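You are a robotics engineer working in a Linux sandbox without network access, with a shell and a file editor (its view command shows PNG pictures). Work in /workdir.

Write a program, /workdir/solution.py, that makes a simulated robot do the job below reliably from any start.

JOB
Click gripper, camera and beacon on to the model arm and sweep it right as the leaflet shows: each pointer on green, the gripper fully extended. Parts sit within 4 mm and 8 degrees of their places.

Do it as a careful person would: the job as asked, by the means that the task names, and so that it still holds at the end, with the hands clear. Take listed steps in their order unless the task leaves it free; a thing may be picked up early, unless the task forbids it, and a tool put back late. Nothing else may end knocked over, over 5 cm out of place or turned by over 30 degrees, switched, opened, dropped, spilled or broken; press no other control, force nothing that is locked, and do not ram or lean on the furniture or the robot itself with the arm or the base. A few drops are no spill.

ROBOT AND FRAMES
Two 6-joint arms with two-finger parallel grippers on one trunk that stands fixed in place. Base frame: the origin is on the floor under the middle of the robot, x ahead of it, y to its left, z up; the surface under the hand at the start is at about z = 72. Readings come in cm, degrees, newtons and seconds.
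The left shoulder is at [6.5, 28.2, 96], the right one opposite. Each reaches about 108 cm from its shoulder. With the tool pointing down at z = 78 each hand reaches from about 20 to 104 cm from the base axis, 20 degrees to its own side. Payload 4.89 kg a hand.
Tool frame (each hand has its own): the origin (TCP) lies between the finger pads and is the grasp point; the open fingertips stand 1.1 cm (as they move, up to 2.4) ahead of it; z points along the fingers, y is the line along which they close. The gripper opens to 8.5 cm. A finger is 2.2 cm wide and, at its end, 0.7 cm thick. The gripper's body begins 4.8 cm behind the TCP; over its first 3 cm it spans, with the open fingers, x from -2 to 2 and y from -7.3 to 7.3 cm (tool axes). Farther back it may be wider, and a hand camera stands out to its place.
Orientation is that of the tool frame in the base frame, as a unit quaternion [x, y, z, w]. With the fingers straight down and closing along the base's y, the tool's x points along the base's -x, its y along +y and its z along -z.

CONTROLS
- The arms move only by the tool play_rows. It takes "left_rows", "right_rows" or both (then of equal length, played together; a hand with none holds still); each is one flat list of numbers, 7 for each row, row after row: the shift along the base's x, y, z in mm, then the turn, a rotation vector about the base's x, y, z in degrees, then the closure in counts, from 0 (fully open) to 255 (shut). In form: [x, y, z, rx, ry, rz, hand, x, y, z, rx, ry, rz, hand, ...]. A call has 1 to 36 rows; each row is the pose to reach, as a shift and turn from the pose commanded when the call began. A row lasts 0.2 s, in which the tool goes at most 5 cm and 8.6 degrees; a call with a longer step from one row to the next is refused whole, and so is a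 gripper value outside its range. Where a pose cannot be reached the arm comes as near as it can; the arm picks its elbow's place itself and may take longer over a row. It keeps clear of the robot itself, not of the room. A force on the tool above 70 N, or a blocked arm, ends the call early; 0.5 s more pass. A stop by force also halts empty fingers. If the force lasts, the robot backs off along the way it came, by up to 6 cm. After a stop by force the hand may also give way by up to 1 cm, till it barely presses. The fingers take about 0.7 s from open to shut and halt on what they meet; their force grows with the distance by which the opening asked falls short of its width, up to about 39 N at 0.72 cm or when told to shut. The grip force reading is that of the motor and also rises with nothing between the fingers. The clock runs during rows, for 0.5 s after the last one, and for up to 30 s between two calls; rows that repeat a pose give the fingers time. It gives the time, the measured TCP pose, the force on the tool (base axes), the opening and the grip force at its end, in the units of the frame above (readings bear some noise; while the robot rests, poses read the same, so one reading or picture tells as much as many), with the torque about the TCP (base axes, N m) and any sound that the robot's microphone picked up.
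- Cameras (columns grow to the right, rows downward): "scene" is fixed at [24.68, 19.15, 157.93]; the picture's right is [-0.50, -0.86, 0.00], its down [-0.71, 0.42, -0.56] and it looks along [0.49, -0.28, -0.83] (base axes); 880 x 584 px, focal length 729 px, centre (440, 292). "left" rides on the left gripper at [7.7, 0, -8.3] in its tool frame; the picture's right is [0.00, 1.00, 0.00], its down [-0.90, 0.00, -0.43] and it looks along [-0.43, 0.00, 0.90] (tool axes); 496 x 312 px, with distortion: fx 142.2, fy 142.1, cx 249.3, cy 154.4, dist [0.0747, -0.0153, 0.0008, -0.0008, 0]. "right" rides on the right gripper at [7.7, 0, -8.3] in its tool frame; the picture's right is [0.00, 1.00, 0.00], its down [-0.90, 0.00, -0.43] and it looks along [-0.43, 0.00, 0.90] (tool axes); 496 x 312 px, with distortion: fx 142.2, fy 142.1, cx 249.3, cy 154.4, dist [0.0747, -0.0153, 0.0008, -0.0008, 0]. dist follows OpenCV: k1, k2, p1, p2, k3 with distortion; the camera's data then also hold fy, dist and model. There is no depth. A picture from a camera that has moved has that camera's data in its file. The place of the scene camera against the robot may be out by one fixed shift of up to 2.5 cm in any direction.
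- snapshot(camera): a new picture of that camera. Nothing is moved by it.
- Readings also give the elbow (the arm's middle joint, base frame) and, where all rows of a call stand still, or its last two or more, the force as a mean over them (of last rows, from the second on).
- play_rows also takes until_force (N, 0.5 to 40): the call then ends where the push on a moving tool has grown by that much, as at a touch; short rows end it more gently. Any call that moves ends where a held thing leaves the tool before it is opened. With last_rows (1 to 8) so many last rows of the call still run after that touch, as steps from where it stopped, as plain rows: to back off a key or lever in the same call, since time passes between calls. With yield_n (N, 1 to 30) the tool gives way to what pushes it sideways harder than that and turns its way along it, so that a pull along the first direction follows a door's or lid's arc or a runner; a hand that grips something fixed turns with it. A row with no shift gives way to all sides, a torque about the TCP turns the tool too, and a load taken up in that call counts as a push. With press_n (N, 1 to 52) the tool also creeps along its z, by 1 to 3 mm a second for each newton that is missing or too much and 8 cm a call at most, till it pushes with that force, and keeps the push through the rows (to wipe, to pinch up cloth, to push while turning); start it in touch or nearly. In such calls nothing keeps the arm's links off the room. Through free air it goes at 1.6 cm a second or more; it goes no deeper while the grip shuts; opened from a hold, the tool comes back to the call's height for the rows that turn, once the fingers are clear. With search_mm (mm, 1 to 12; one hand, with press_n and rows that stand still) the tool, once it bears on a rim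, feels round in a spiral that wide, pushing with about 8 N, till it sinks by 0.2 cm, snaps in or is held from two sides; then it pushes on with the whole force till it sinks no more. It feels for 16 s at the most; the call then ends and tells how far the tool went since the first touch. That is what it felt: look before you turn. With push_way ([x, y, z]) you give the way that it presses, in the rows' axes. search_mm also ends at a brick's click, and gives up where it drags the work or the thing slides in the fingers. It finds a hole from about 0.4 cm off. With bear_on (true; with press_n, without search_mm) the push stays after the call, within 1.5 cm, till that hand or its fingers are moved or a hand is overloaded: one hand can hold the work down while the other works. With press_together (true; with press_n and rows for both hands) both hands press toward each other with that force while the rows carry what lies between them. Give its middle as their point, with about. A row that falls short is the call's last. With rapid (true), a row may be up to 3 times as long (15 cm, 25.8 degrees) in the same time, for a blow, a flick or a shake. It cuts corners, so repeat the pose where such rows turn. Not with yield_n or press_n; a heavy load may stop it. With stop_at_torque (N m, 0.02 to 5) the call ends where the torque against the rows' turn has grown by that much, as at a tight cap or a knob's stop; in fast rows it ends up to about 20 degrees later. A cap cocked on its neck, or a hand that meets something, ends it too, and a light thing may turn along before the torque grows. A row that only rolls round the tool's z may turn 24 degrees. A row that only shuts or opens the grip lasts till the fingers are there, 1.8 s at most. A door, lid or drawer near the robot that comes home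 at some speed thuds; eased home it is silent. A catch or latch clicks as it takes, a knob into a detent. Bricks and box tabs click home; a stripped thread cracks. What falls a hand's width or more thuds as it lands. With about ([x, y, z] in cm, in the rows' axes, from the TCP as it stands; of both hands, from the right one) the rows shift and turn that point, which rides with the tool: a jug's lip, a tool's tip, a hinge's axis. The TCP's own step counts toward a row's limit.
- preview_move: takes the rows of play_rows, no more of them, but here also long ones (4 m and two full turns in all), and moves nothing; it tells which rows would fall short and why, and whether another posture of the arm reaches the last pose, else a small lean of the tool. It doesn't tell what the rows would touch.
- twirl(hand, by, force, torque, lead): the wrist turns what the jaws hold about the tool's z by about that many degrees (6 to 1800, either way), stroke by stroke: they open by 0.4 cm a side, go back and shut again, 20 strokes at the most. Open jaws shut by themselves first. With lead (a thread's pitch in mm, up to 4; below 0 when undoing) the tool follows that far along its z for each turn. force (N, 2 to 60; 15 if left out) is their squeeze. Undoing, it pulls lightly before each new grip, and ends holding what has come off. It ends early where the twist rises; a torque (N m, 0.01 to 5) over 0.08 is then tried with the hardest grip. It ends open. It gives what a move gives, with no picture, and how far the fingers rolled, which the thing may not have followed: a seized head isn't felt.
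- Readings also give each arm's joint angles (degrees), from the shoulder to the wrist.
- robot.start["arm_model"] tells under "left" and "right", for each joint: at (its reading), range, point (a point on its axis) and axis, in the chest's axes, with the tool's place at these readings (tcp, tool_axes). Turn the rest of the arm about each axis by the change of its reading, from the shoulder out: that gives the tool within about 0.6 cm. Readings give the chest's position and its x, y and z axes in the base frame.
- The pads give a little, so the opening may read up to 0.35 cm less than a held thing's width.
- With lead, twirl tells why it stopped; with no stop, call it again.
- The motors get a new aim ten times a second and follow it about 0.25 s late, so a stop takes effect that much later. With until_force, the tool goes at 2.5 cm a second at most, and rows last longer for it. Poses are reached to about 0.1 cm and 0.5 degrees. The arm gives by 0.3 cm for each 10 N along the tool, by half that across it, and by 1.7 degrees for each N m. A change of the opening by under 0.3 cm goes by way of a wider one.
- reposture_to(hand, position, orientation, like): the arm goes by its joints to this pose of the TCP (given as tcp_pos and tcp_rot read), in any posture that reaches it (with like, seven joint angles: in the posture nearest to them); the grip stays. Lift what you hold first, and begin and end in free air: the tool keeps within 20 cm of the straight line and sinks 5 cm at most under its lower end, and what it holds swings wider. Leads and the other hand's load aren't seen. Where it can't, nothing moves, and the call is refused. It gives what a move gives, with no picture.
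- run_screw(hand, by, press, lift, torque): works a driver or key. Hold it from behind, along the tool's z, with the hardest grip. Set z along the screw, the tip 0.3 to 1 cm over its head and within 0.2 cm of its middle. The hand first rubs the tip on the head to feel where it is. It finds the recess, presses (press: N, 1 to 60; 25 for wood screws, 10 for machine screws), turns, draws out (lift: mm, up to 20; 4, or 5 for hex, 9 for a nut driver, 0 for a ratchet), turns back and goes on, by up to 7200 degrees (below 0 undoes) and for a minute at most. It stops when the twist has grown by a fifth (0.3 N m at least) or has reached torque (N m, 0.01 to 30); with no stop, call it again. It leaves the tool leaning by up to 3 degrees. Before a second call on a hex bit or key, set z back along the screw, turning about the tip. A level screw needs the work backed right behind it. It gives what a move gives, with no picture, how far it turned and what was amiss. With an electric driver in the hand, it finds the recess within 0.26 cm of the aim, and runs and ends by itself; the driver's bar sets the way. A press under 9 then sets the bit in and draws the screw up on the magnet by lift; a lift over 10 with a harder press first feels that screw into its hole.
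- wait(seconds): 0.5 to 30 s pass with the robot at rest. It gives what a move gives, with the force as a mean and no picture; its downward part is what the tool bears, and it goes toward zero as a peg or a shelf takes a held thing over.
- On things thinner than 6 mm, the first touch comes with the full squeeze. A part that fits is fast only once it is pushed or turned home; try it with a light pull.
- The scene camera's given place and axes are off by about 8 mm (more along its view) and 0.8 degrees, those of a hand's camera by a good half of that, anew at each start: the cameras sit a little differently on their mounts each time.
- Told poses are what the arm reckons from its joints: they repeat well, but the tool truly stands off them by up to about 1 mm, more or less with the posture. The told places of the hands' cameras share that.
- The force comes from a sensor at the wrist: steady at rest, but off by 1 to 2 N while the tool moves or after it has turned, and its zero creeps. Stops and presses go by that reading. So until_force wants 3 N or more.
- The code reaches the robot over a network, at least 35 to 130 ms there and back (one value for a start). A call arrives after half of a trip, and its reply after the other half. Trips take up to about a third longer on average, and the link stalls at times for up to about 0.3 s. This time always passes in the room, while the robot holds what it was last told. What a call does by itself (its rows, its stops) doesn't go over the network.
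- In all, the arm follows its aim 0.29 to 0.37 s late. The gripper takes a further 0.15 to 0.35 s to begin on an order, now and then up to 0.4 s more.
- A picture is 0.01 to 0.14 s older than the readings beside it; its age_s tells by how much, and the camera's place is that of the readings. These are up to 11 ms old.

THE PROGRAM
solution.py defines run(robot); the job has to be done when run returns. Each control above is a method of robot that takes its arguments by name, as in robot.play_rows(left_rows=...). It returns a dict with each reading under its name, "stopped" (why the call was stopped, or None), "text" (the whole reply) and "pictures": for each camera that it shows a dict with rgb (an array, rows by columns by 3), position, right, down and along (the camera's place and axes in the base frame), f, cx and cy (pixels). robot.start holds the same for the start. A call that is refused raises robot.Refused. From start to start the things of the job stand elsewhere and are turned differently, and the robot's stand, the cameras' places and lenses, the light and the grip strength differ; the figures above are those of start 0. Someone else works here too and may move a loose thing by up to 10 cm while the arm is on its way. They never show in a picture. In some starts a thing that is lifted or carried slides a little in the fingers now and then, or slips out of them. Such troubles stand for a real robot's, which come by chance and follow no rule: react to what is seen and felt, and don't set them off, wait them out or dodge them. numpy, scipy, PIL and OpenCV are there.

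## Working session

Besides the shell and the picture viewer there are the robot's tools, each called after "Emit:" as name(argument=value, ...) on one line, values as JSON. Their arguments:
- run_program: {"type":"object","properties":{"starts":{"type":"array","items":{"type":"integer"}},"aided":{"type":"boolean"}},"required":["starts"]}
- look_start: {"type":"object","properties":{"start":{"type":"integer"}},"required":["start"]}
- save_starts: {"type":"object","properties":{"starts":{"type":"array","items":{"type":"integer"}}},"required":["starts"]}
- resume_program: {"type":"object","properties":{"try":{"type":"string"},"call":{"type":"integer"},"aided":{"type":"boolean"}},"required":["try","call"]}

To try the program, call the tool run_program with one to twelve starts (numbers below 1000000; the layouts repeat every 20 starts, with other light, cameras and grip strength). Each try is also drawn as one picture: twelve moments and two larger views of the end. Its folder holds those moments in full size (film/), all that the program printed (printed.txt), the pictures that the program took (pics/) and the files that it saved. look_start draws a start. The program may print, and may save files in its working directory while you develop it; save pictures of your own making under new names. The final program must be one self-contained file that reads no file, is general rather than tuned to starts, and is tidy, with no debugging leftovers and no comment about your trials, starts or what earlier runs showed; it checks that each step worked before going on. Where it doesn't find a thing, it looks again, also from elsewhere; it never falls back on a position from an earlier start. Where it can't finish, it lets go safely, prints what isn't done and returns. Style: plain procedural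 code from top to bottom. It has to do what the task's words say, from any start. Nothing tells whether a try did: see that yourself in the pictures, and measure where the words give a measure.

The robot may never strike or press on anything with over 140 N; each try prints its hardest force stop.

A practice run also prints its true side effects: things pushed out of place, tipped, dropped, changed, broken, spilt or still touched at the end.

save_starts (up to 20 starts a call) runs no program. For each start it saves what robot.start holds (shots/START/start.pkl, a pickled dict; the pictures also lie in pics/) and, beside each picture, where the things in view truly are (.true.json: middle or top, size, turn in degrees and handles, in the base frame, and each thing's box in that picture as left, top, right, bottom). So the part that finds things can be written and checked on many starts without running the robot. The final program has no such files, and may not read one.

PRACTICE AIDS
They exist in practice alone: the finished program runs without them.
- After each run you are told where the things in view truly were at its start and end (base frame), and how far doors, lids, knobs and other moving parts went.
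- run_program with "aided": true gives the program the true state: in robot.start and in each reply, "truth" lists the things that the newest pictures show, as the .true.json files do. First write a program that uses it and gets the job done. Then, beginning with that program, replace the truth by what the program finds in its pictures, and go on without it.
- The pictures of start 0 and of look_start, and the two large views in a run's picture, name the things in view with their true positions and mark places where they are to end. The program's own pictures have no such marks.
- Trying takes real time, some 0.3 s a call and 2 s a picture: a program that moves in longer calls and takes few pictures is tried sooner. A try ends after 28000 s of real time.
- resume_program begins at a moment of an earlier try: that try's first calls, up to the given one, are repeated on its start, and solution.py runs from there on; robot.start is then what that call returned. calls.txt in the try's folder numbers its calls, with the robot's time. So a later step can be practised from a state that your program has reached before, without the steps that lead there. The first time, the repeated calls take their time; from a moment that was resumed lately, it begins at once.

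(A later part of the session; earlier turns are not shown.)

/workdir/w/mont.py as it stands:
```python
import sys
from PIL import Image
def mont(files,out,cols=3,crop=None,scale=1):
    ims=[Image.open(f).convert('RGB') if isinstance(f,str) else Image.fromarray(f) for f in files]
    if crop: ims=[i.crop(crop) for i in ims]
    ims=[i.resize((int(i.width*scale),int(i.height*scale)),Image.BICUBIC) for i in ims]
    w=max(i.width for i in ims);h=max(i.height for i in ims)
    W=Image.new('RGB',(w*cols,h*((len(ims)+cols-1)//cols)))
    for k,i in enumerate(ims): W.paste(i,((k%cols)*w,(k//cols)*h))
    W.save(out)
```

View /workdir/w/a.png

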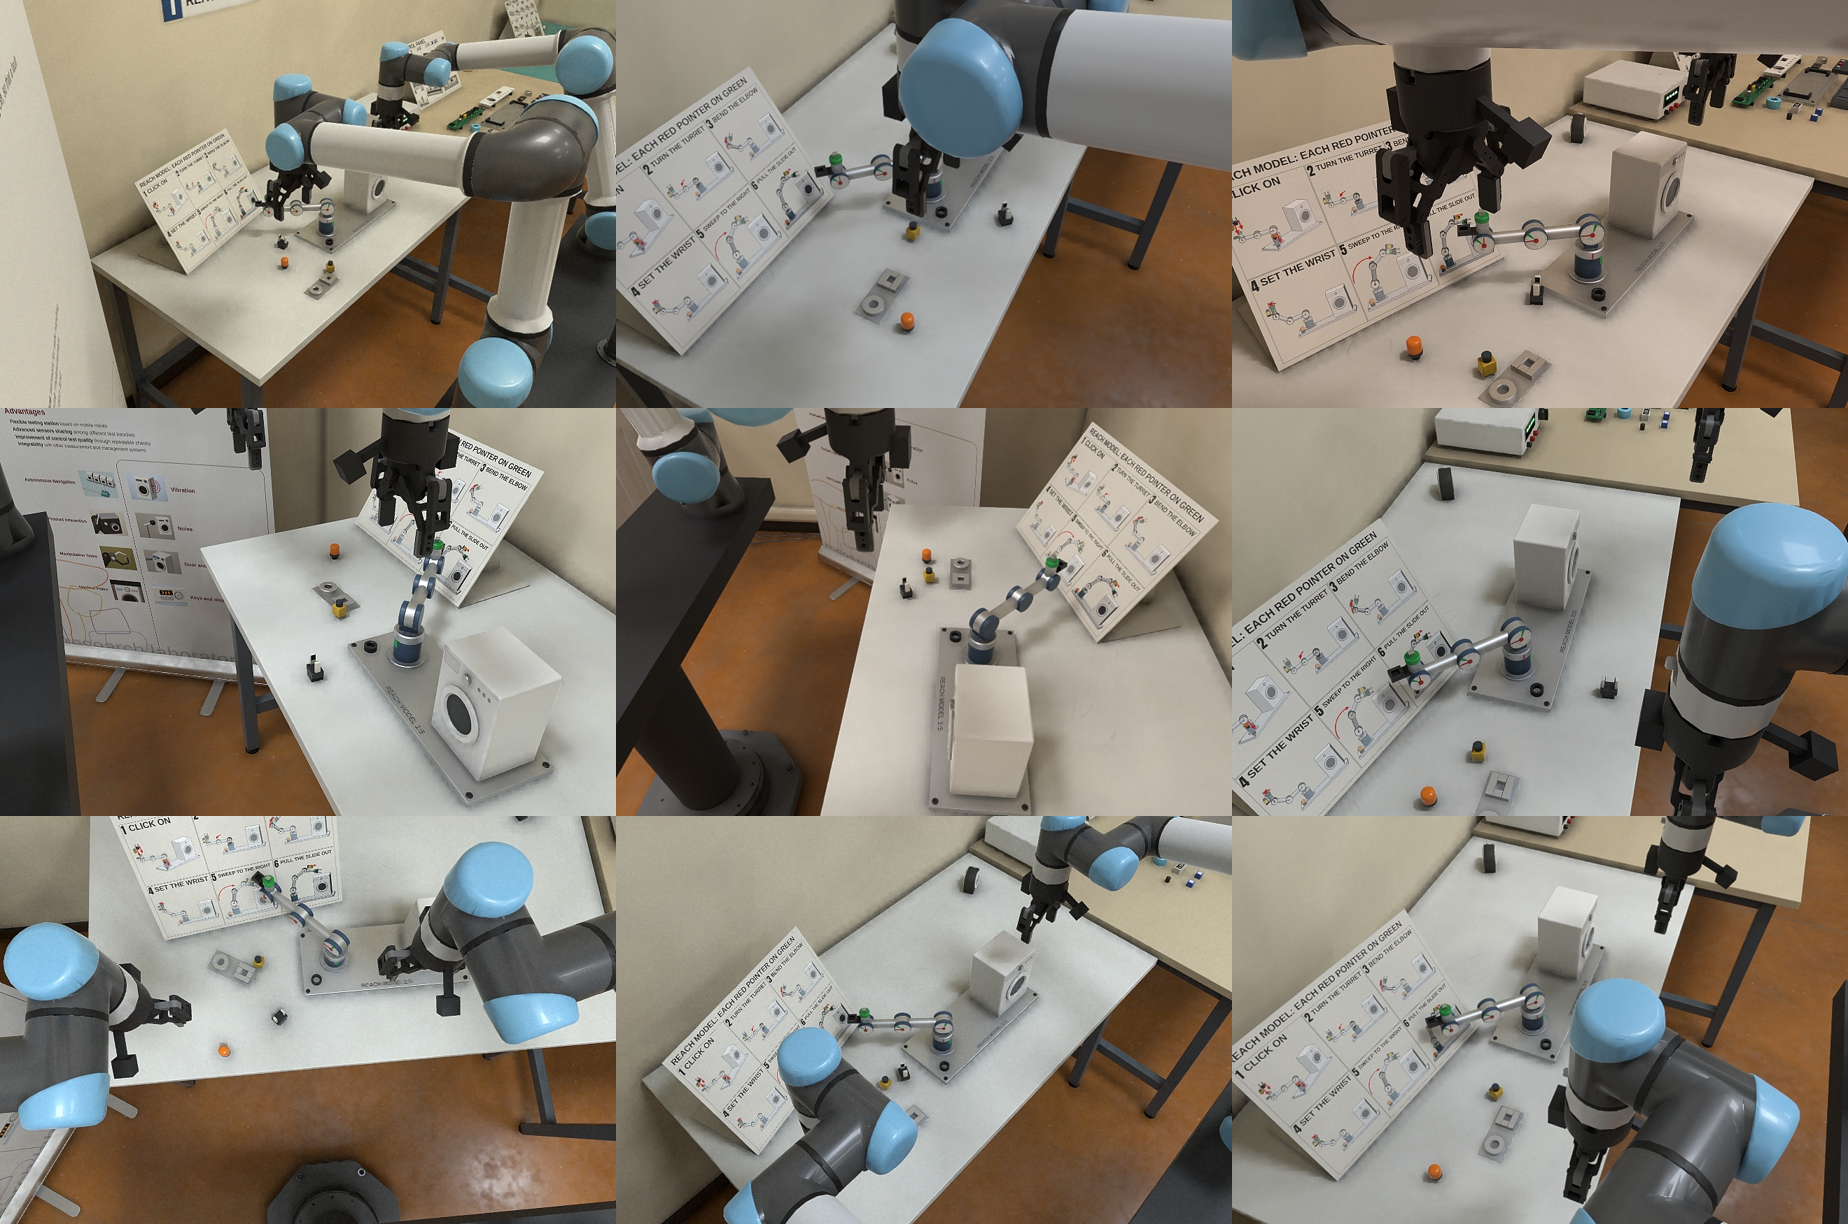

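```bash
cd /workdir; ls; ls w w/src runs; for f in w/src/*.py; do echo "=== $f"; cat $f; done
```

```text
pics
runs
shots
solution.py
start0
w
runs:
002_start8
003_start9
004_start9
005_start9
006_start1
007_start1
008_start1
009_start1
010_start9

w:
D.pkl
__pycache__
a.png
all0.png
all1.png
all2.png
all3.png
b.png
c.png
calib.py
calib2.py
calib3.py
dev.py
geo.py
kin.py
leaf0.png
load.py
model0.png
mont.py
src
t.py
tr.py
truth.txt

w/src:
00_head.py
10_frames.py
30_pictures.py
=== w/src/00_head.py
from itertools import product
from types import SimpleNamespace

import cv2
import numpy as np
from numpy.linalg import inv, norm
from scipy.spatial import ConvexHull
from scipy.spatial.transform import Rotation

=== w/src/10_frames.py
# ---------------------------------------------------------------- frames and solids

X, Y, Z = np.eye(3)


def frame(shift=(0, 0, 0), turn=(0, 0, 0)):
    """A 4 x 4 frame from a shift and a rotation vector."""
    out = np.eye(4)
    out[:3, :3] = cv2.Rodrigues(np.radians(np.array(turn, float)))[0]
    out[:3, 3] = shift
    return out


def spin(axis, angle):
    return frame(turn=np.asarray(axis) * angle)


def carry(pose, points):
    return np.asarray(points) @ pose[:3, :3].T + pose[:3, 3]


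def unit(vector):
    return vector / np.maximum(norm(vector, axis=-1, keepdims=True), 1e-9)


def difference(start, end):
    """The shift and the rotation vector that lead from one frame to another."""
    turn = Rotation.from_matrix(end[:3, :3] @ start[:3, :3].T)
    return end[:3, 3] - start[:3, 3], turn.as_rotvec(degrees=True)


def solid(colour, points):
    """A convex body, kept both as its corners and as its bounding planes."""
    points = np.array(points, float)
    planes = np.unique(ConvexHull(points).equations.round(6), axis=0)
    centre = points.mean(0)
    return SimpleNamespace(colour=colour, points=points, planes=planes, centre=centre,
                           radius=norm(points - centre, axis=1).max())


def span(extent):
    return extent if isinstance(extent, tuple) else (-extent / 2, extent / 2)


def block(colour, x, y, z, bevel=0.0):
    """A box; each extent is a (from, to) pair or a width about zero."""
    corners = np.array(list(product(span(x), span(y), span(z))), float)
    inward = bevel * np.sign(corners.mean(0) - corners)
    return solid(colour, np.unique(np.vstack([corners + inward * (1 - axis) for axis in np.eye(3)]), axis=0))


def ring(width, level, centre=(0, 0)):
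    angle = np.arange(24) * np.pi / 12
    return np.c_[centre[0] + width * 0.503 * np.cos(angle),
                 centre[1] + width * 0.503 * np.sin(angle), np.full(24, level)]


def post(colour, width, z, centre=(0, 0)):
    """A cylinder along z."""
    return solid(colour, np.vstack([ring(width, level, centre) for level in span(z)]))


def disc(colour, width, x, centre=(0, 0)):
    """A cylinder along x."""
    return solid(colour, post(colour, width, x, centre).points[:, [2, 0, 1]])


def rod(colour, width, y):
    """A cylinder along y."""
    return solid(colour, post(colour, width, y).points[:, [1, 2, 0]])


def dome(colour, width, z):
    """A cylinder along z with a round top."""
    rings = [ring(width * np.cos(a), z[1] - width / 2 * (1 - np.sin(a))) for a in np.radians([0, 20, 40, 60, 80])]
    return solid(colour, np.vstack(rings + [ring(width, z[0])]))


def placed(pieces):
    """The solids of (frame, solids) pairs, each moved to its frame."""
    out = []
    for pose, solids in pieces:
        back = inv(pose)
        out += [SimpleNamespace(colour=s.colour, points=carry(pose, s.points), planes=s.planes @ back,
                                centre=carry(pose, s.centre), radius=s.radius) for s in solids]
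    return out


def first_hit(solids, rays):
    """For each ray from the origin the index of the first solid that it meets, or -1."""
    rays = unit(rays)
    depth, index = np.full(len(rays), np.inf), np.full(len(rays), -1)
    for k, body in enumerate(solids):
        near = np.flatnonzero(body.centre @ body.centre - (rays @ body.centre) ** 2 < body.radius ** 2)
        if len(near):
            slope = rays[near] @ body.planes[:, :3].T + 1e-12
            reach = -body.planes[:, 3] / slope
            enter = np.where(slope < 0, reach, -np.inf).max(1)
            hit = (enter > 0) & (enter < np.where(slope > 0, reach, np.inf).min(1)) & (enter < depth[near])
            depth[near[hit]], index[near[hit]] = enter[hit], k
    return index
=== w/src/30_pictures.py
# ---------------------------------------------------------------- pictures

# Colours as they look beside the table's white.
COLOURS = {"table": (1.0, 1.0, 1.0), "white": (0.9, 0.9, 0.88), "grey": (0.78, 0.77, 0.75),
           "black": (0.17, 0.17, 0.17), "blue": (0.26, 0.34, 0.45), "green": (0.16, 0.62, 0.24),
           "red": (0.72, 0.17, 0.17), "yellow": (0.75, 0.58, 0.14), "orange": (0.95, 0.44, 0.13)}
# From RGB to a damped brightness and two colour differences.
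OPPONENT = np.array([[0.2, 0.3, 0.1], [0.7, -0.7, 0.0], [0.35, 0.35, -0.7]])


def camera_frame(picture):
    out = np.eye(4)
    out[:3, :3] = Rotation.from_matrix(np.array([picture[k] for k in ("right", "down", "along")]).T).as_matrix()
    out[:3, 3] = picture["position"]
    return out


def balanced(rgb):
    """The picture divided by the colour of the white table."""
    image = rgb.astype(np.float32)
    pixels = image[:image.shape[0] * 2 // 3:4, ::4].reshape(-1, 3)
    light = pixels.mean(1)
    pale = pixels[light > np.percentile(light, 50)]
    tint = np.ptp(pale, axis=1) / pale.mean(1)
    return image / np.median(pale[tint <= np.percentile(tint, 50)], axis=0)


def pixels_of(view, points):
    """Where points given in the camera's frame lie in its picture."""
    k1, k2, p1, p2, k3 = view.lens["dist"]
    depth = np.maximum(points[..., 2], 1e-3)
    x, y = points[..., 0] / depth, points[..., 1] / depth
    r = x * x + y * y
    grow = np.where(r < 4, 1 + r * (k1 + r * (k2 + r * k3)), 2)
    u = x * grow + 2 * p1 * x * y + p2 * (r + 2 * x * x)
    v = y * grow + 2 * p2 * x * y + p1 * (r + 2 * y * y)
    return np.stack([view.lens["cx"] + view.lens["f"] * u, view.lens["cy"] + view.lens["fy"] * v], -1)


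def read(image, pixels):
    """The image's values at a 2-D array of pixels; NaN outside it."""
    place = np.clip(pixels - 0.5, -9, 9999).astype(np.float32)
    return cv2.remap(image, place, None, cv2.INTER_LINEAR, borderValue=(np.nan,) * 4)


def outline(body, step):
    """Even samples of a solid's outline: the corners they lie between, and how far along."""
    flat = body.points[:, :2] / body.points[:, 2:]
    first = cv2.convexHull(flat.astype(np.float32), returnPoints=False)[:, 0]
    second = np.roll(first, -1)
    ends = np.r_[0, np.cumsum(norm(flat[second] - flat[first], axis=1))]
    count = int(np.clip(ends[-1] / step, 6, 90))
    along = np.interp((np.arange(count) + 0.5) * ends[-1] / count, ends, np.arange(len(ends)))
    side = along.astype(int)
    return first[side], second[side], along - side


def find_edges(view, solids, wanted, reach):
    """Looks across the visible outlines of the first so many solids for the edges in the picture."""
    pixel = 1 / view.lens["f"]
    found = [(k, *outline(s, 2 * pixel)) for k, s in enumerate(solids[:wanted]) if s.points[:, 2].min() > 2]
    if not found:
        return None
    owner = np.concatenate([np.full(len(a), k) for k, a, _, _ in found])
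    first = np.vstack([solids[k].points[a] for k, a, _, _ in found])
    second = np.vstack([solids[k].points[b] for k, _, b, _ in found])
    share = np.concatenate([t for _, _, _, t in found])[:, None]
    points = (first / first[:, 2:] * (1 - share) + second / second[:, 2:] * share)
    points /= (1 - share) / first[:, 2:] + share / second[:, 2:]
    rays = points / points[:, 2:]
    outward = unit(np.cross(second / second[:, 2:] - first / first[:, 2:], Z))
    hits = first_hit(solids, np.vstack([rays + outward * pixel * d for d in (-1.5, -0.4, 0.4, 1.5)])).reshape(4, -1)
    shade = np.array([COLOURS.get(s.colour, (np.nan,) * 3) for s in solids] + [COLOURS["table"]]) @ OPPONENT.T
    step = shade[hits[2]] - shade[hits[1]]
    keep = (hits[1] == owner) & (norm(step, axis=1) > 0.24)
    keep &= (norm(shade[hits[0]] - shade[hits[1]], axis=1) < 0.15) & (norm(shade[hits[3]] - shade[hits[2]], axis=1) < 0.15)
    edge = np.array([s.centre for s in solids])[hits[2]]
    keep &= (hits[2] < 0) | (hits[2] >= wanted) | (hits[2] > owner) | (hits[1] != hits[2])
    if not keep.any():
        return None
    points, rays, outward, step, owner = points[keep], rays[keep], outward[keep], step[keep], owner[keep]
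    pixels = pixels_of(view, rays)
    tangent = unit(pixels_of(view, rays + np.cross(Z, outward) * pixel) - pixels)
    normal = tangent[:, ::-1] * [1, -1]
    offsets = np.arange(-reach - 1.5, reach + 1.6, 0.5)
    across = pixels[:, None] + normal[:, None] * offsets[:, None]
    profile = sum(read(view.tones, across + tangent[:, None] * d) for d in (-0.7, 0.7)) / 2
    profile = np.einsum("ijk,ik->ij", profile, step / (step ** 2).sum(1)[:, None])
    rise = (profile[:, 4:] + profile[:, 3:-1] - profile[:, 1:-3] - profile[:, :-4]) / 2
    seen = np.isfinite(rise).all(1)
    rise, offsets = np.nan_to_num(rise), offsets[2:-2]
    best = np.argmax(rise[:, 1:-1] * np.exp(-0.5 * (offsets[1:-1] / (1.2 * reach)) ** 2), 1) + 1
    before, peak, after = (rise[np.arange(len(best)), best + d] for d in (-1, 0, 1))
    offset = offsets[best] + np.clip(0.25 * (after - before) / np.maximum(2 * peak - before - after, 1e-4), -0.5, 0.5)
    weight = np.clip((peak - 0.08) / 0.2, 0, 1) * (np.maximum(before, after) < peak * 1.05)
    return SimpleNamespace(points=points[seen], owner=owner[seen], normal=normal[seen], weight=weight[seen],
                           offset=offset[seen], pixels=(pixels + normal * offset[:, None])[seen])
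```

```bash
cd /workdir/w; cat load.py; cat calib.py; cat dev.py; cat kin.py; cat tr.py
```

```text
import glob,pickle,sys
def load(upto='99'):
    g={}
    for f in sorted(glob.glob('/workdir/w/src/*.py')):
        if f.split('/')[-1][:2]<=upto: exec(compile(open(f).read(),f,'exec'),g)
    return g
from load import *
globals().update({k:v for k,v in load('30').items() if k[:2]!='__'})
from mont import mont
D0=dict(col=4.4,colz0=1.6,colz1=6.0,cap=4.8,capz=7.8,fl=6.8,
 w0=3.8,i0=1.1,o0=2.2,f0=3.7,w1=3.6,i1=1.0,o1=2.0,f1=3.5,w2=3.3,i2=.95,o2=1.9,f2=3.2,hub=.7,hubh=.25,
 t0=2.3,t1=2.0,bar=2.1,cw=2.4,cz0=3.8,cz1=4.8,sx=1.8,sy0=2.05,sy1=3.95,sz0=1.7,sz1=2.6,bz1=1.9,
 kx=-4.8,ky=4.7,kw=2.5,kz=2.0,scw=1.0,s1x=-7.2,s1y=6.7,s2x=6.0,s3y=-28.8,scz=1.1,pz=1.0,dy=-22.,dz=8.,dw=5.6,dx=-5.2,
 mx=4.6,my0=-28.,my1=-16.,mz=17.8)
def dial(k,D):
    w,i,o,f=(D[c+str(k)] for c in 'wiof')
    return [disc('grey',w-.05,2*i),disc('blue',w,(i,o)),disc('blue',w,(-o,-i)),disc('white',f,(-o-.03,-o)),disc('red',D['hub'],(-o-D['hubh'],-o))]
def model(D):
    g=SimpleNamespace(**D)
    base=[block('grey',(-8,7),(-29.5,7.5),(0,g.pz)),block('white',2*g.mx,(g.my0,g.my1),(1,g.mz)),disc('black',g.dw,(g.dx,-4),(g.dy,g.dz)),
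      post('grey',g.fl,(1,g.colz0)),post('blue',g.col,(g.colz0,g.colz1)),post('black',g.kw,(g.pz,g.kz),(g.kx,g.ky)),
      *[post('black',g.scw,(g.pz,g.scz),c) for c in product((g.s1x,g.s2x),(g.s1y,g.s3y))]]
    tur=[post('grey',g.cap,(g.colz1,g.capz)),block('blue',(g.i0,g.o0-.1),2.2,(g.capz,10.5)),block('blue',(-g.o0+.1,-g.i0),2.2,(g.capz,10.5))]
    up=dial(0,D)+[rod('grey',g.t0,(0,9.5))]
    fo=dial(1,D)+[rod('grey',g.t1,(0,8.5))]
    wr=dial(2,D)+[post('grey',g.bar,(0,g.cz0)),block('black',g.sx,(g.sy0,g.sy1),(g.sz0,g.sz1)),block('black',g.sx,(.8,g.sy0),(g.sz0,g.bz1))]
    sl=[post('green',g.cw,(g.cz0,g.cz1)),block('grey',.9,.9,(g.cz1,5.6))]
    return [base,tur,up,fo,wr,sl]
def frames(T,j=(-45,0,0,90,0)):
    b=frame(T); t=b@spin(Z,j[0]); u=t@frame((0,0,10.5),X*j[1]); f=u@frame((0,9.5,0),X*j[2]); w=f@frame((0,8.5,0),X*(j[3]-90))
    return [b,t,u,f,w,w@frame(Z*j[4])]
def mkview(s):
    p=s['pic']; h=s['cam']; im=balanced(p['rgb'])
    st=s['state']; tool=np.eye(4); tool[:3,:3]=Rotation.from_quat(st[h+'_tcp_rot']).as_matrix(); tool[:3,3]=st[h+'_tcp_pos']
    return SimpleNamespace(hand=h,lens=p,image=im,tones=(im@OPPONENT.T).astype(np.float32),camera=camera_frame(p),tool=tool,opening=st[h+'_opening'],truth=s.get('truth'))
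def hand_occ(w):
    out=[block('mask',5,9,(-12,-4.6))]
    tip=1.1+.93*(np.sqrt(5.715**2-(w/2-.5)**2)-4.31)
    for s in(1,-1):
        out.append(block('mask',2.8,tuple(sorted((s*(w/2-.3),s*(w/2+1.8)))),(tip-4,tip+.3)))
        out.append(solid('mask',[(x,s*y,z) for x in(-2.3,2.3) for y,z in[(w/2-.2,tip-3.5),(w/2+3.4,tip-3.5),(7.5,-8),(.8,-8)]]))
    return out
def overlay(v,e,solids,n,k=4,box=None):
    im=np.clip(v.image*200,0,255).astype(np.uint8); im=cv2.resize(im,None,fx=k,fy=k,interpolation=cv2.INTER_CUBIC)
    for s in solids[:n]:
        if s.points[:,2].min()>2:
            a,b,t=outline(s,.004); P=s.points[a]*(1-t[:,None])+s.points[b]*t[:,None]
            for q in pixels_of(v,P): cv2.circle(im,tuple(int(c*k) for c in np.clip(q,-99,999)),0,(255,255,0),-1)
    if e is not None:
        for q,w in zip(e.pixels,e.weight): cv2.circle(im,tuple(int(c*k) for c in q),1,(255,0,255) if w>.3 else (0,200,255),-1)
        if box:
            c=np.clip(np.median(e.pixels,0).astype(int),(box//2,box//2),(496-box//2,312-box//2)); im=im[(c[1]-box//2)*k:(c[1]+box//2)*k,(c[0]-box//2)*k:(c[0]+box//2)*k]
    return im
def calibrate(V,build,D0,pose,P0,sig,reaches):
    """V views; build(D)->list of solids lists; pose(P,v)->frames; params dicts"""
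    names=list(D0)+list(P0); x0=np.array(list(D0.values())+list(P0.values()),float); x=x0.copy(); nd=len(D0)
    S=np.array([sig(n) for n in names])
    def split(x): return dict(zip(D0,x[:nd])),dict(zip(P0,x[nd:]))
    def cam(P,v): return inv(v.camera@frame([P[v.key+c] for c in'xyz'],[P[v.key+c] for c in'abc']))
    for reach in reaches:
        D,P=split(x); M=build(D); flat=[s for l in M for s in l]; link=np.array([i for i,l in enumerate(M) for s in l]); E=[]
        for v in V:
            C=cam(P,v); F=[C@f for f in pose(P,v)]
            so=placed(list(zip(F,M))+[(C@v.tool,hand_occ(v.opening))]+[(C@f,s) for f,s in getattr(v,'others',[])]); e=find_edges(v,so,len(flat),reach); v.last=(e,so,len(flat))
            if e is None: E.append(None); continue
            loc=np.array([carry(inv(F[link[o]]),p) for o,p in zip(e.owner,e.points)])
            lo=np.array([s.points.min(0) for s in flat]); hi=np.array([s.points.max(0) for s in flat])
            e.rel=(loc-lo[e.owner])/(hi-lo)[e.owner]; E.append(e)
        def res(x,M=None):
            D,P=split(x); M=M or build(D); flat=[s for l in M for s in l]
            lo=np.array([s.points.min(0) for s in flat]); hi=np.array([s.points.max(0) for s in flat]); out=[]
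            for v,e in zip(V,E):
                if e is None: continue
                F=np.array([cam(P,v)@f for f in pose(P,v)])[link[e.owner]]
                p=np.einsum('nij,nj->ni',F[:,:3,:3],lo[e.owner]+e.rel*(hi-lo)[e.owner])+F[:,:3,3]
                out.append(((pixels_of(v,p)-e.pixels)*e.normal).sum(1))
            return np.concatenate(out)
        W=np.concatenate([e.weight for e in E if e is not None]); r0=res(x)
        J=np.array([(res(x+.01*np.eye(len(x))[i],M if i>=nd else None)-r0)/.01 for i in range(len(x))]).T; dx=np.zeros(len(x))
        for it in range(6):
            r=r0+J@dx; w=W/(1+(r/(reach*.35))**2)/.5**2/4
            H=J.T@(J*w[:,None])+np.diag(S**-2); dx=np.linalg.solve(H,-J.T@(w*r0)-(x-x0)/S**2)
        x=x+dx; print(reach,len(r),np.median(np.abs(r[W>.3])).round(3),(W>.3).mean().round(2))
    return split(x),dict(zip(names,np.sqrt(np.diag(inv(H)))))
def shots(r,idx=None,cam=None):
    out=[]; from tr import truth; TT=truth(int(r.split('start')[1])%20)
    for i,s in enumerate(pickle.load(open(f'/workdir/runs/{r}/shots.pkl','rb'))):
        TT=dict(TT); TT.update({t['name']:t for t in s.get('truth') or []})
        if s['cam']!='scene' and (idx is None or i in idx) and cam in(None,s['cam']):
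            v=mkview(s); v.key=r.split('start')[1]+s['cam'][0]; v.TT=TT; v.T=TT['turret']['pivot'][:2]+[72]; v.j=[TT['turret']['now'],TT['upper arm']['now']+90,TT['forearm']['now'],TT['wrist']['now'],TT['slide']['now']]; out.append(v)
    return out
if __name__=='__main__':
    D0.update(pickle.load(open('D.pkl','rb'))[0]); D0.update(cw=2.4,sy0=2.,sy1=4.,sx=2.,sz1=2.5,sz0=1.7,bz1=2.,cz0=3.8,cz1=4.8)
    V=shots('010_start9')+shots('003_start9',[0,1,2,3,4,7,10,12,17])
    for v in V: print(v.j,end='')
    P0={k+c:0. for k in{v.key for v in V} for c in'xyzabc'}; P0.update({k+c:0. for k in{v.key for v in V} for c in'XYZ'})
    def pose(P,v): return frames(np.array(v.T)+[P[v.key+c] for c in'XYZ'],v.j)
    sig=lambda n: (.07 if n[-1] in'XYZ' else .4 if n[-1] in'xyz' else .6) if n in P0 else .3
    (D,P),S=calibrate(V,model,D0,pose,P0,sig,[5,4,3,2,2,1.5])
    print(' '.join(f'{k}={v:.2f}({S[k]:.2f})' for k,v in {**D,**P}.items()))
    pickle.dump((D,P),open('D.pkl','wb'))
    mont([overlay(V[i],*V[i].last,box=150) for i in(5,9,15,19,21,22)],'a.png',cols=3)
import numpy as np, pickle, os, sys, time
from scipy.spatial.transform import Rotation as Rot
DOWN=Rot.from_quat([0,1,0,0])
def Y(a,tilt=0): return Rot.from_euler('z',a,degrees=True)*Rot.from_euler('y',-tilt,degrees=True)*DOWN
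class Dev:
    def __init__(s,robot):
        s.robot=robot; s.last=robot.start; s.shots=[]
        s.T={t['name']:t for t in robot.start.get('truth',[])}
        s.g={h:(0 if robot.start[h+'_opening']>8 else 255) for h in('left','right')}
        s.cmd={h:list(s.pose(h)) for h in('left','right')}
    def pose(s,h): return np.array(s.last[h+'_tcp_pos']),Rot.from_quat(s.last[h+'_tcp_rot'])
    def sync(s,h): s.cmd[h]=list(s.pose(h))
    def show(s,h,tag,r):
        p,R=s.pose(h); c=s.cmd[h]
        print(f"{tag} {h} t={r['t']} p={p} dp={np.round(p-c[0],2)} dr={np.round((R*c[1].inv()).as_rotvec(degrees=True),1)} F={r[h+'_ft_force']} M={r[h+'_moment']} op={r[h+'_opening']} gf={r[h+'_finger_force']} stop={r['stopped']}", {k:v for k,v in r.items() if not k.startswith(('left_','right_','chest','left j','right j')) and k not in('t','text','stopped','pictures','truth')})
    def path(s,h,poses,g=None,hold=1,tag='go',**kw):
        if g is not None: s.g[h]=g
        poses=poses+[poses[-1]]*hold
        for k in range(0,len(poses),36):
            rows=[]; p0,R0=s.cmd[h]
            for p,R in poses[k:k+36]: rows+=list((p-p0)*10)+list((R*R0.inv()).as_rotvec(degrees=True))+[s.g[h]]
            r=s.last=s.robot.play_rows(**{h+'_rows':[float(x) for x in rows]},**kw)
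            s.cmd[h]=[p,R]
            if 'truth' in r: s.T.update({t['name']:t for t in r['truth']})
            s.show(h,tag,r)
            if np.linalg.norm(s.pose(h)[0]-p)>.8 and np.linalg.norm(r[h+'_ft_force'])<6 and not r['stopped']: print('SHORT'); s.sync(h); break
            if r['stopped'] or 'press_n' in kw or 'yield_n' in kw: s.sync(h); break
        return r
    def go(s,h,p=None,R=None,g=None,v=3,w=7,**kw):
        p0,R0=s.cmd[h]
        p=p0 if p is None else np.array(p,float); R=R0 if R is None else R
        d=p-p0; rv=(R*R0.inv()).as_rotvec(degrees=True)
        n=int(max(1,np.ceil(np.linalg.norm(d)/v),np.ceil(np.linalg.norm(rv)/w)))
        return s.path(h,[(p0+d*i/n,Rot.from_rotvec(rv*i/n,degrees=True)*R0) for i in range(1,n+1)],g,**kw)
    def grip(s,h,g): return s.path(h,[tuple(s.cmd[h])],g,hold=2,tag='grip')
    def snap(s,c,tag=''):
        r=s.robot.snapshot(camera=c)
        if 'truth' in r: s.T.update({t['name']:t for t in r['truth']})
        s.shots.append(dict(cam=c,tag=tag,pic=r['pictures'][c],truth=r.get('truth'),state={k:v for k,v in s.last.items() if k not in('text','pictures','truth')}))
        pickle.dump(s.shots,open('shots.pkl','wb')); return r
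    def at(s,h,target,R,loc,**kw):
        return s.go(h,np.array(target)-R.apply(loc),R,**kw)
    def tr(s,*names):
        for n in names:
            t=s.T.get(n,{}); print('   TRUE',n,{k:v for k,v in t.items() if k in('centre','yaw','tilt','now','foot_top_z','size')})
import numpy as np,pickle
from scipy.spatial.transform import Rotation as Rot
from scipy.optimize import least_squares
st=pickle.load(open('/workdir/shots/0/start.pkl','rb'))
AM=st['arm_model']; CH=np.array([0,0,96.])
IDX=[0,1,3,4,5,6]
def fk(h,q,full=False):
    m=AM[h]; R=np.eye(3); t=np.zeros(3); pts=[]
    for j,i in enumerate(IDX):
        a=np.array(m['axis'][i]);a/=np.linalg.norm(a); p=np.array(m['point'][i])
        pts.append(R@p+t+CH)
        Ri=Rot.from_rotvec(a*np.radians(q[j]-m['at'][i])).as_matrix()
        t=t+R@(p-Ri@p); R=R@Ri
    P=R@np.array(m['tcp'])+t+CH; A=R@np.array(m['tool_axes']).T
    return (P,A,pts) if full else (P,A)
def ik(h,P,A,q0=None):
    if q0 is None: q0=np.array([AM[h]['at'][i] for i in IDX])
    def f(q):
        p,a=fk(h,q); return np.r_[p-P,20*Rot.from_matrix(a@A.T).as_rotvec()]
    lo=[AM[h]['range'][i][0] for i in IDX];hi=[AM[h]['range'][i][1] for i in IDX]
    r=least_squares(f,np.clip(q0,np.array(lo)+.1,np.array(hi)-.1),bounds=(lo,hi))
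    return r.x,np.linalg.norm(r.fun)
DOWN=Rot.from_quat([0,1,0,0])
def Y(a,tilt=0): return (Rot.from_euler('z',a,degrees=True)*Rot.from_euler('y',-tilt,degrees=True)*DOWN).as_matrix()
if __name__=='__main__':
    print(Y(0,20))
    for z in [74,86,88,92]:
        for x in np.arange(94,100,.25):
            q,e=ik('left',np.array([x,42,z]),Y(0))
            if e>0.02: print(z,x-6-.25,np.round(q));break
    for T in [(72.5,-13.7),(77.5,-3.7),(77.5,1.3),(72.5,-18.7),(77.5,-23.7),(77.5,-13.7),(67.5,-18.7)]:
        S=np.array([T[0]+14.8,T[1]+14.8,86.8])
        o=str(T)
        for h in['left','right']:
          for hd in (45,-45):
            o+=f'\n   {h} {hd} '
            for t in [0,5,10,15,20,30]:
                q,e=ik(h,S,Y(hd,t)); o+=f' {t}:'+(f'{q[2]:3.0f}' if e<.02 else ' --')
        print(o)
import json,pickle,numpy as np
def truth(s):
    T={}
    for c in ['scene','left','right']:
        for t in json.load(open(f'/workdir/shots/{s}/pics/000_{c}.true.json'))['things']: T[t['name']]=t
    return T
if __name__=='__main__':
  names=set()
  for s in range(20):
    T=truth(s); names|=set(T)
    p=np.array(T['turret']['pivot'][:2])
    o=f"{s:2d} T{p} "
    for n,k in [('beacon','B'),('model gripper','G'),('model camera','C'),('parts block','P'),('arm leaflet','L')]:
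        if n in T: o+=f"{k}({T[n]['centre'][0]-p[0]:5.1f},{T[n]['centre'][1]-p[1]:5.1f},{T[n]['foot_top_z'][0]},{T[n]['yaw']:4.0f}) "
    print(o)
  print(names)
  for s in range(20):
    st=pickle.load(open(f'/workdir/shots/{s}/start.pkl','rb'))
    print(s,[ (st['pictures'][c]['f'],st['pictures'][c]['rgb'].shape[:2],st['pictures'][c]['cx'],st['pictures'][c]['cy'],st['pictures'][c].get('dist')) for c in ['left']],st['pictures']['right']['f'],st['pictures']['scene']['rgb'].shape[:2], np.round(st['pictures']['left']['position']-np.array(st['left_tcp_pos']),2),np.round(st['pictures']['left']['along'],2),st['left_tcp_rot'])
```

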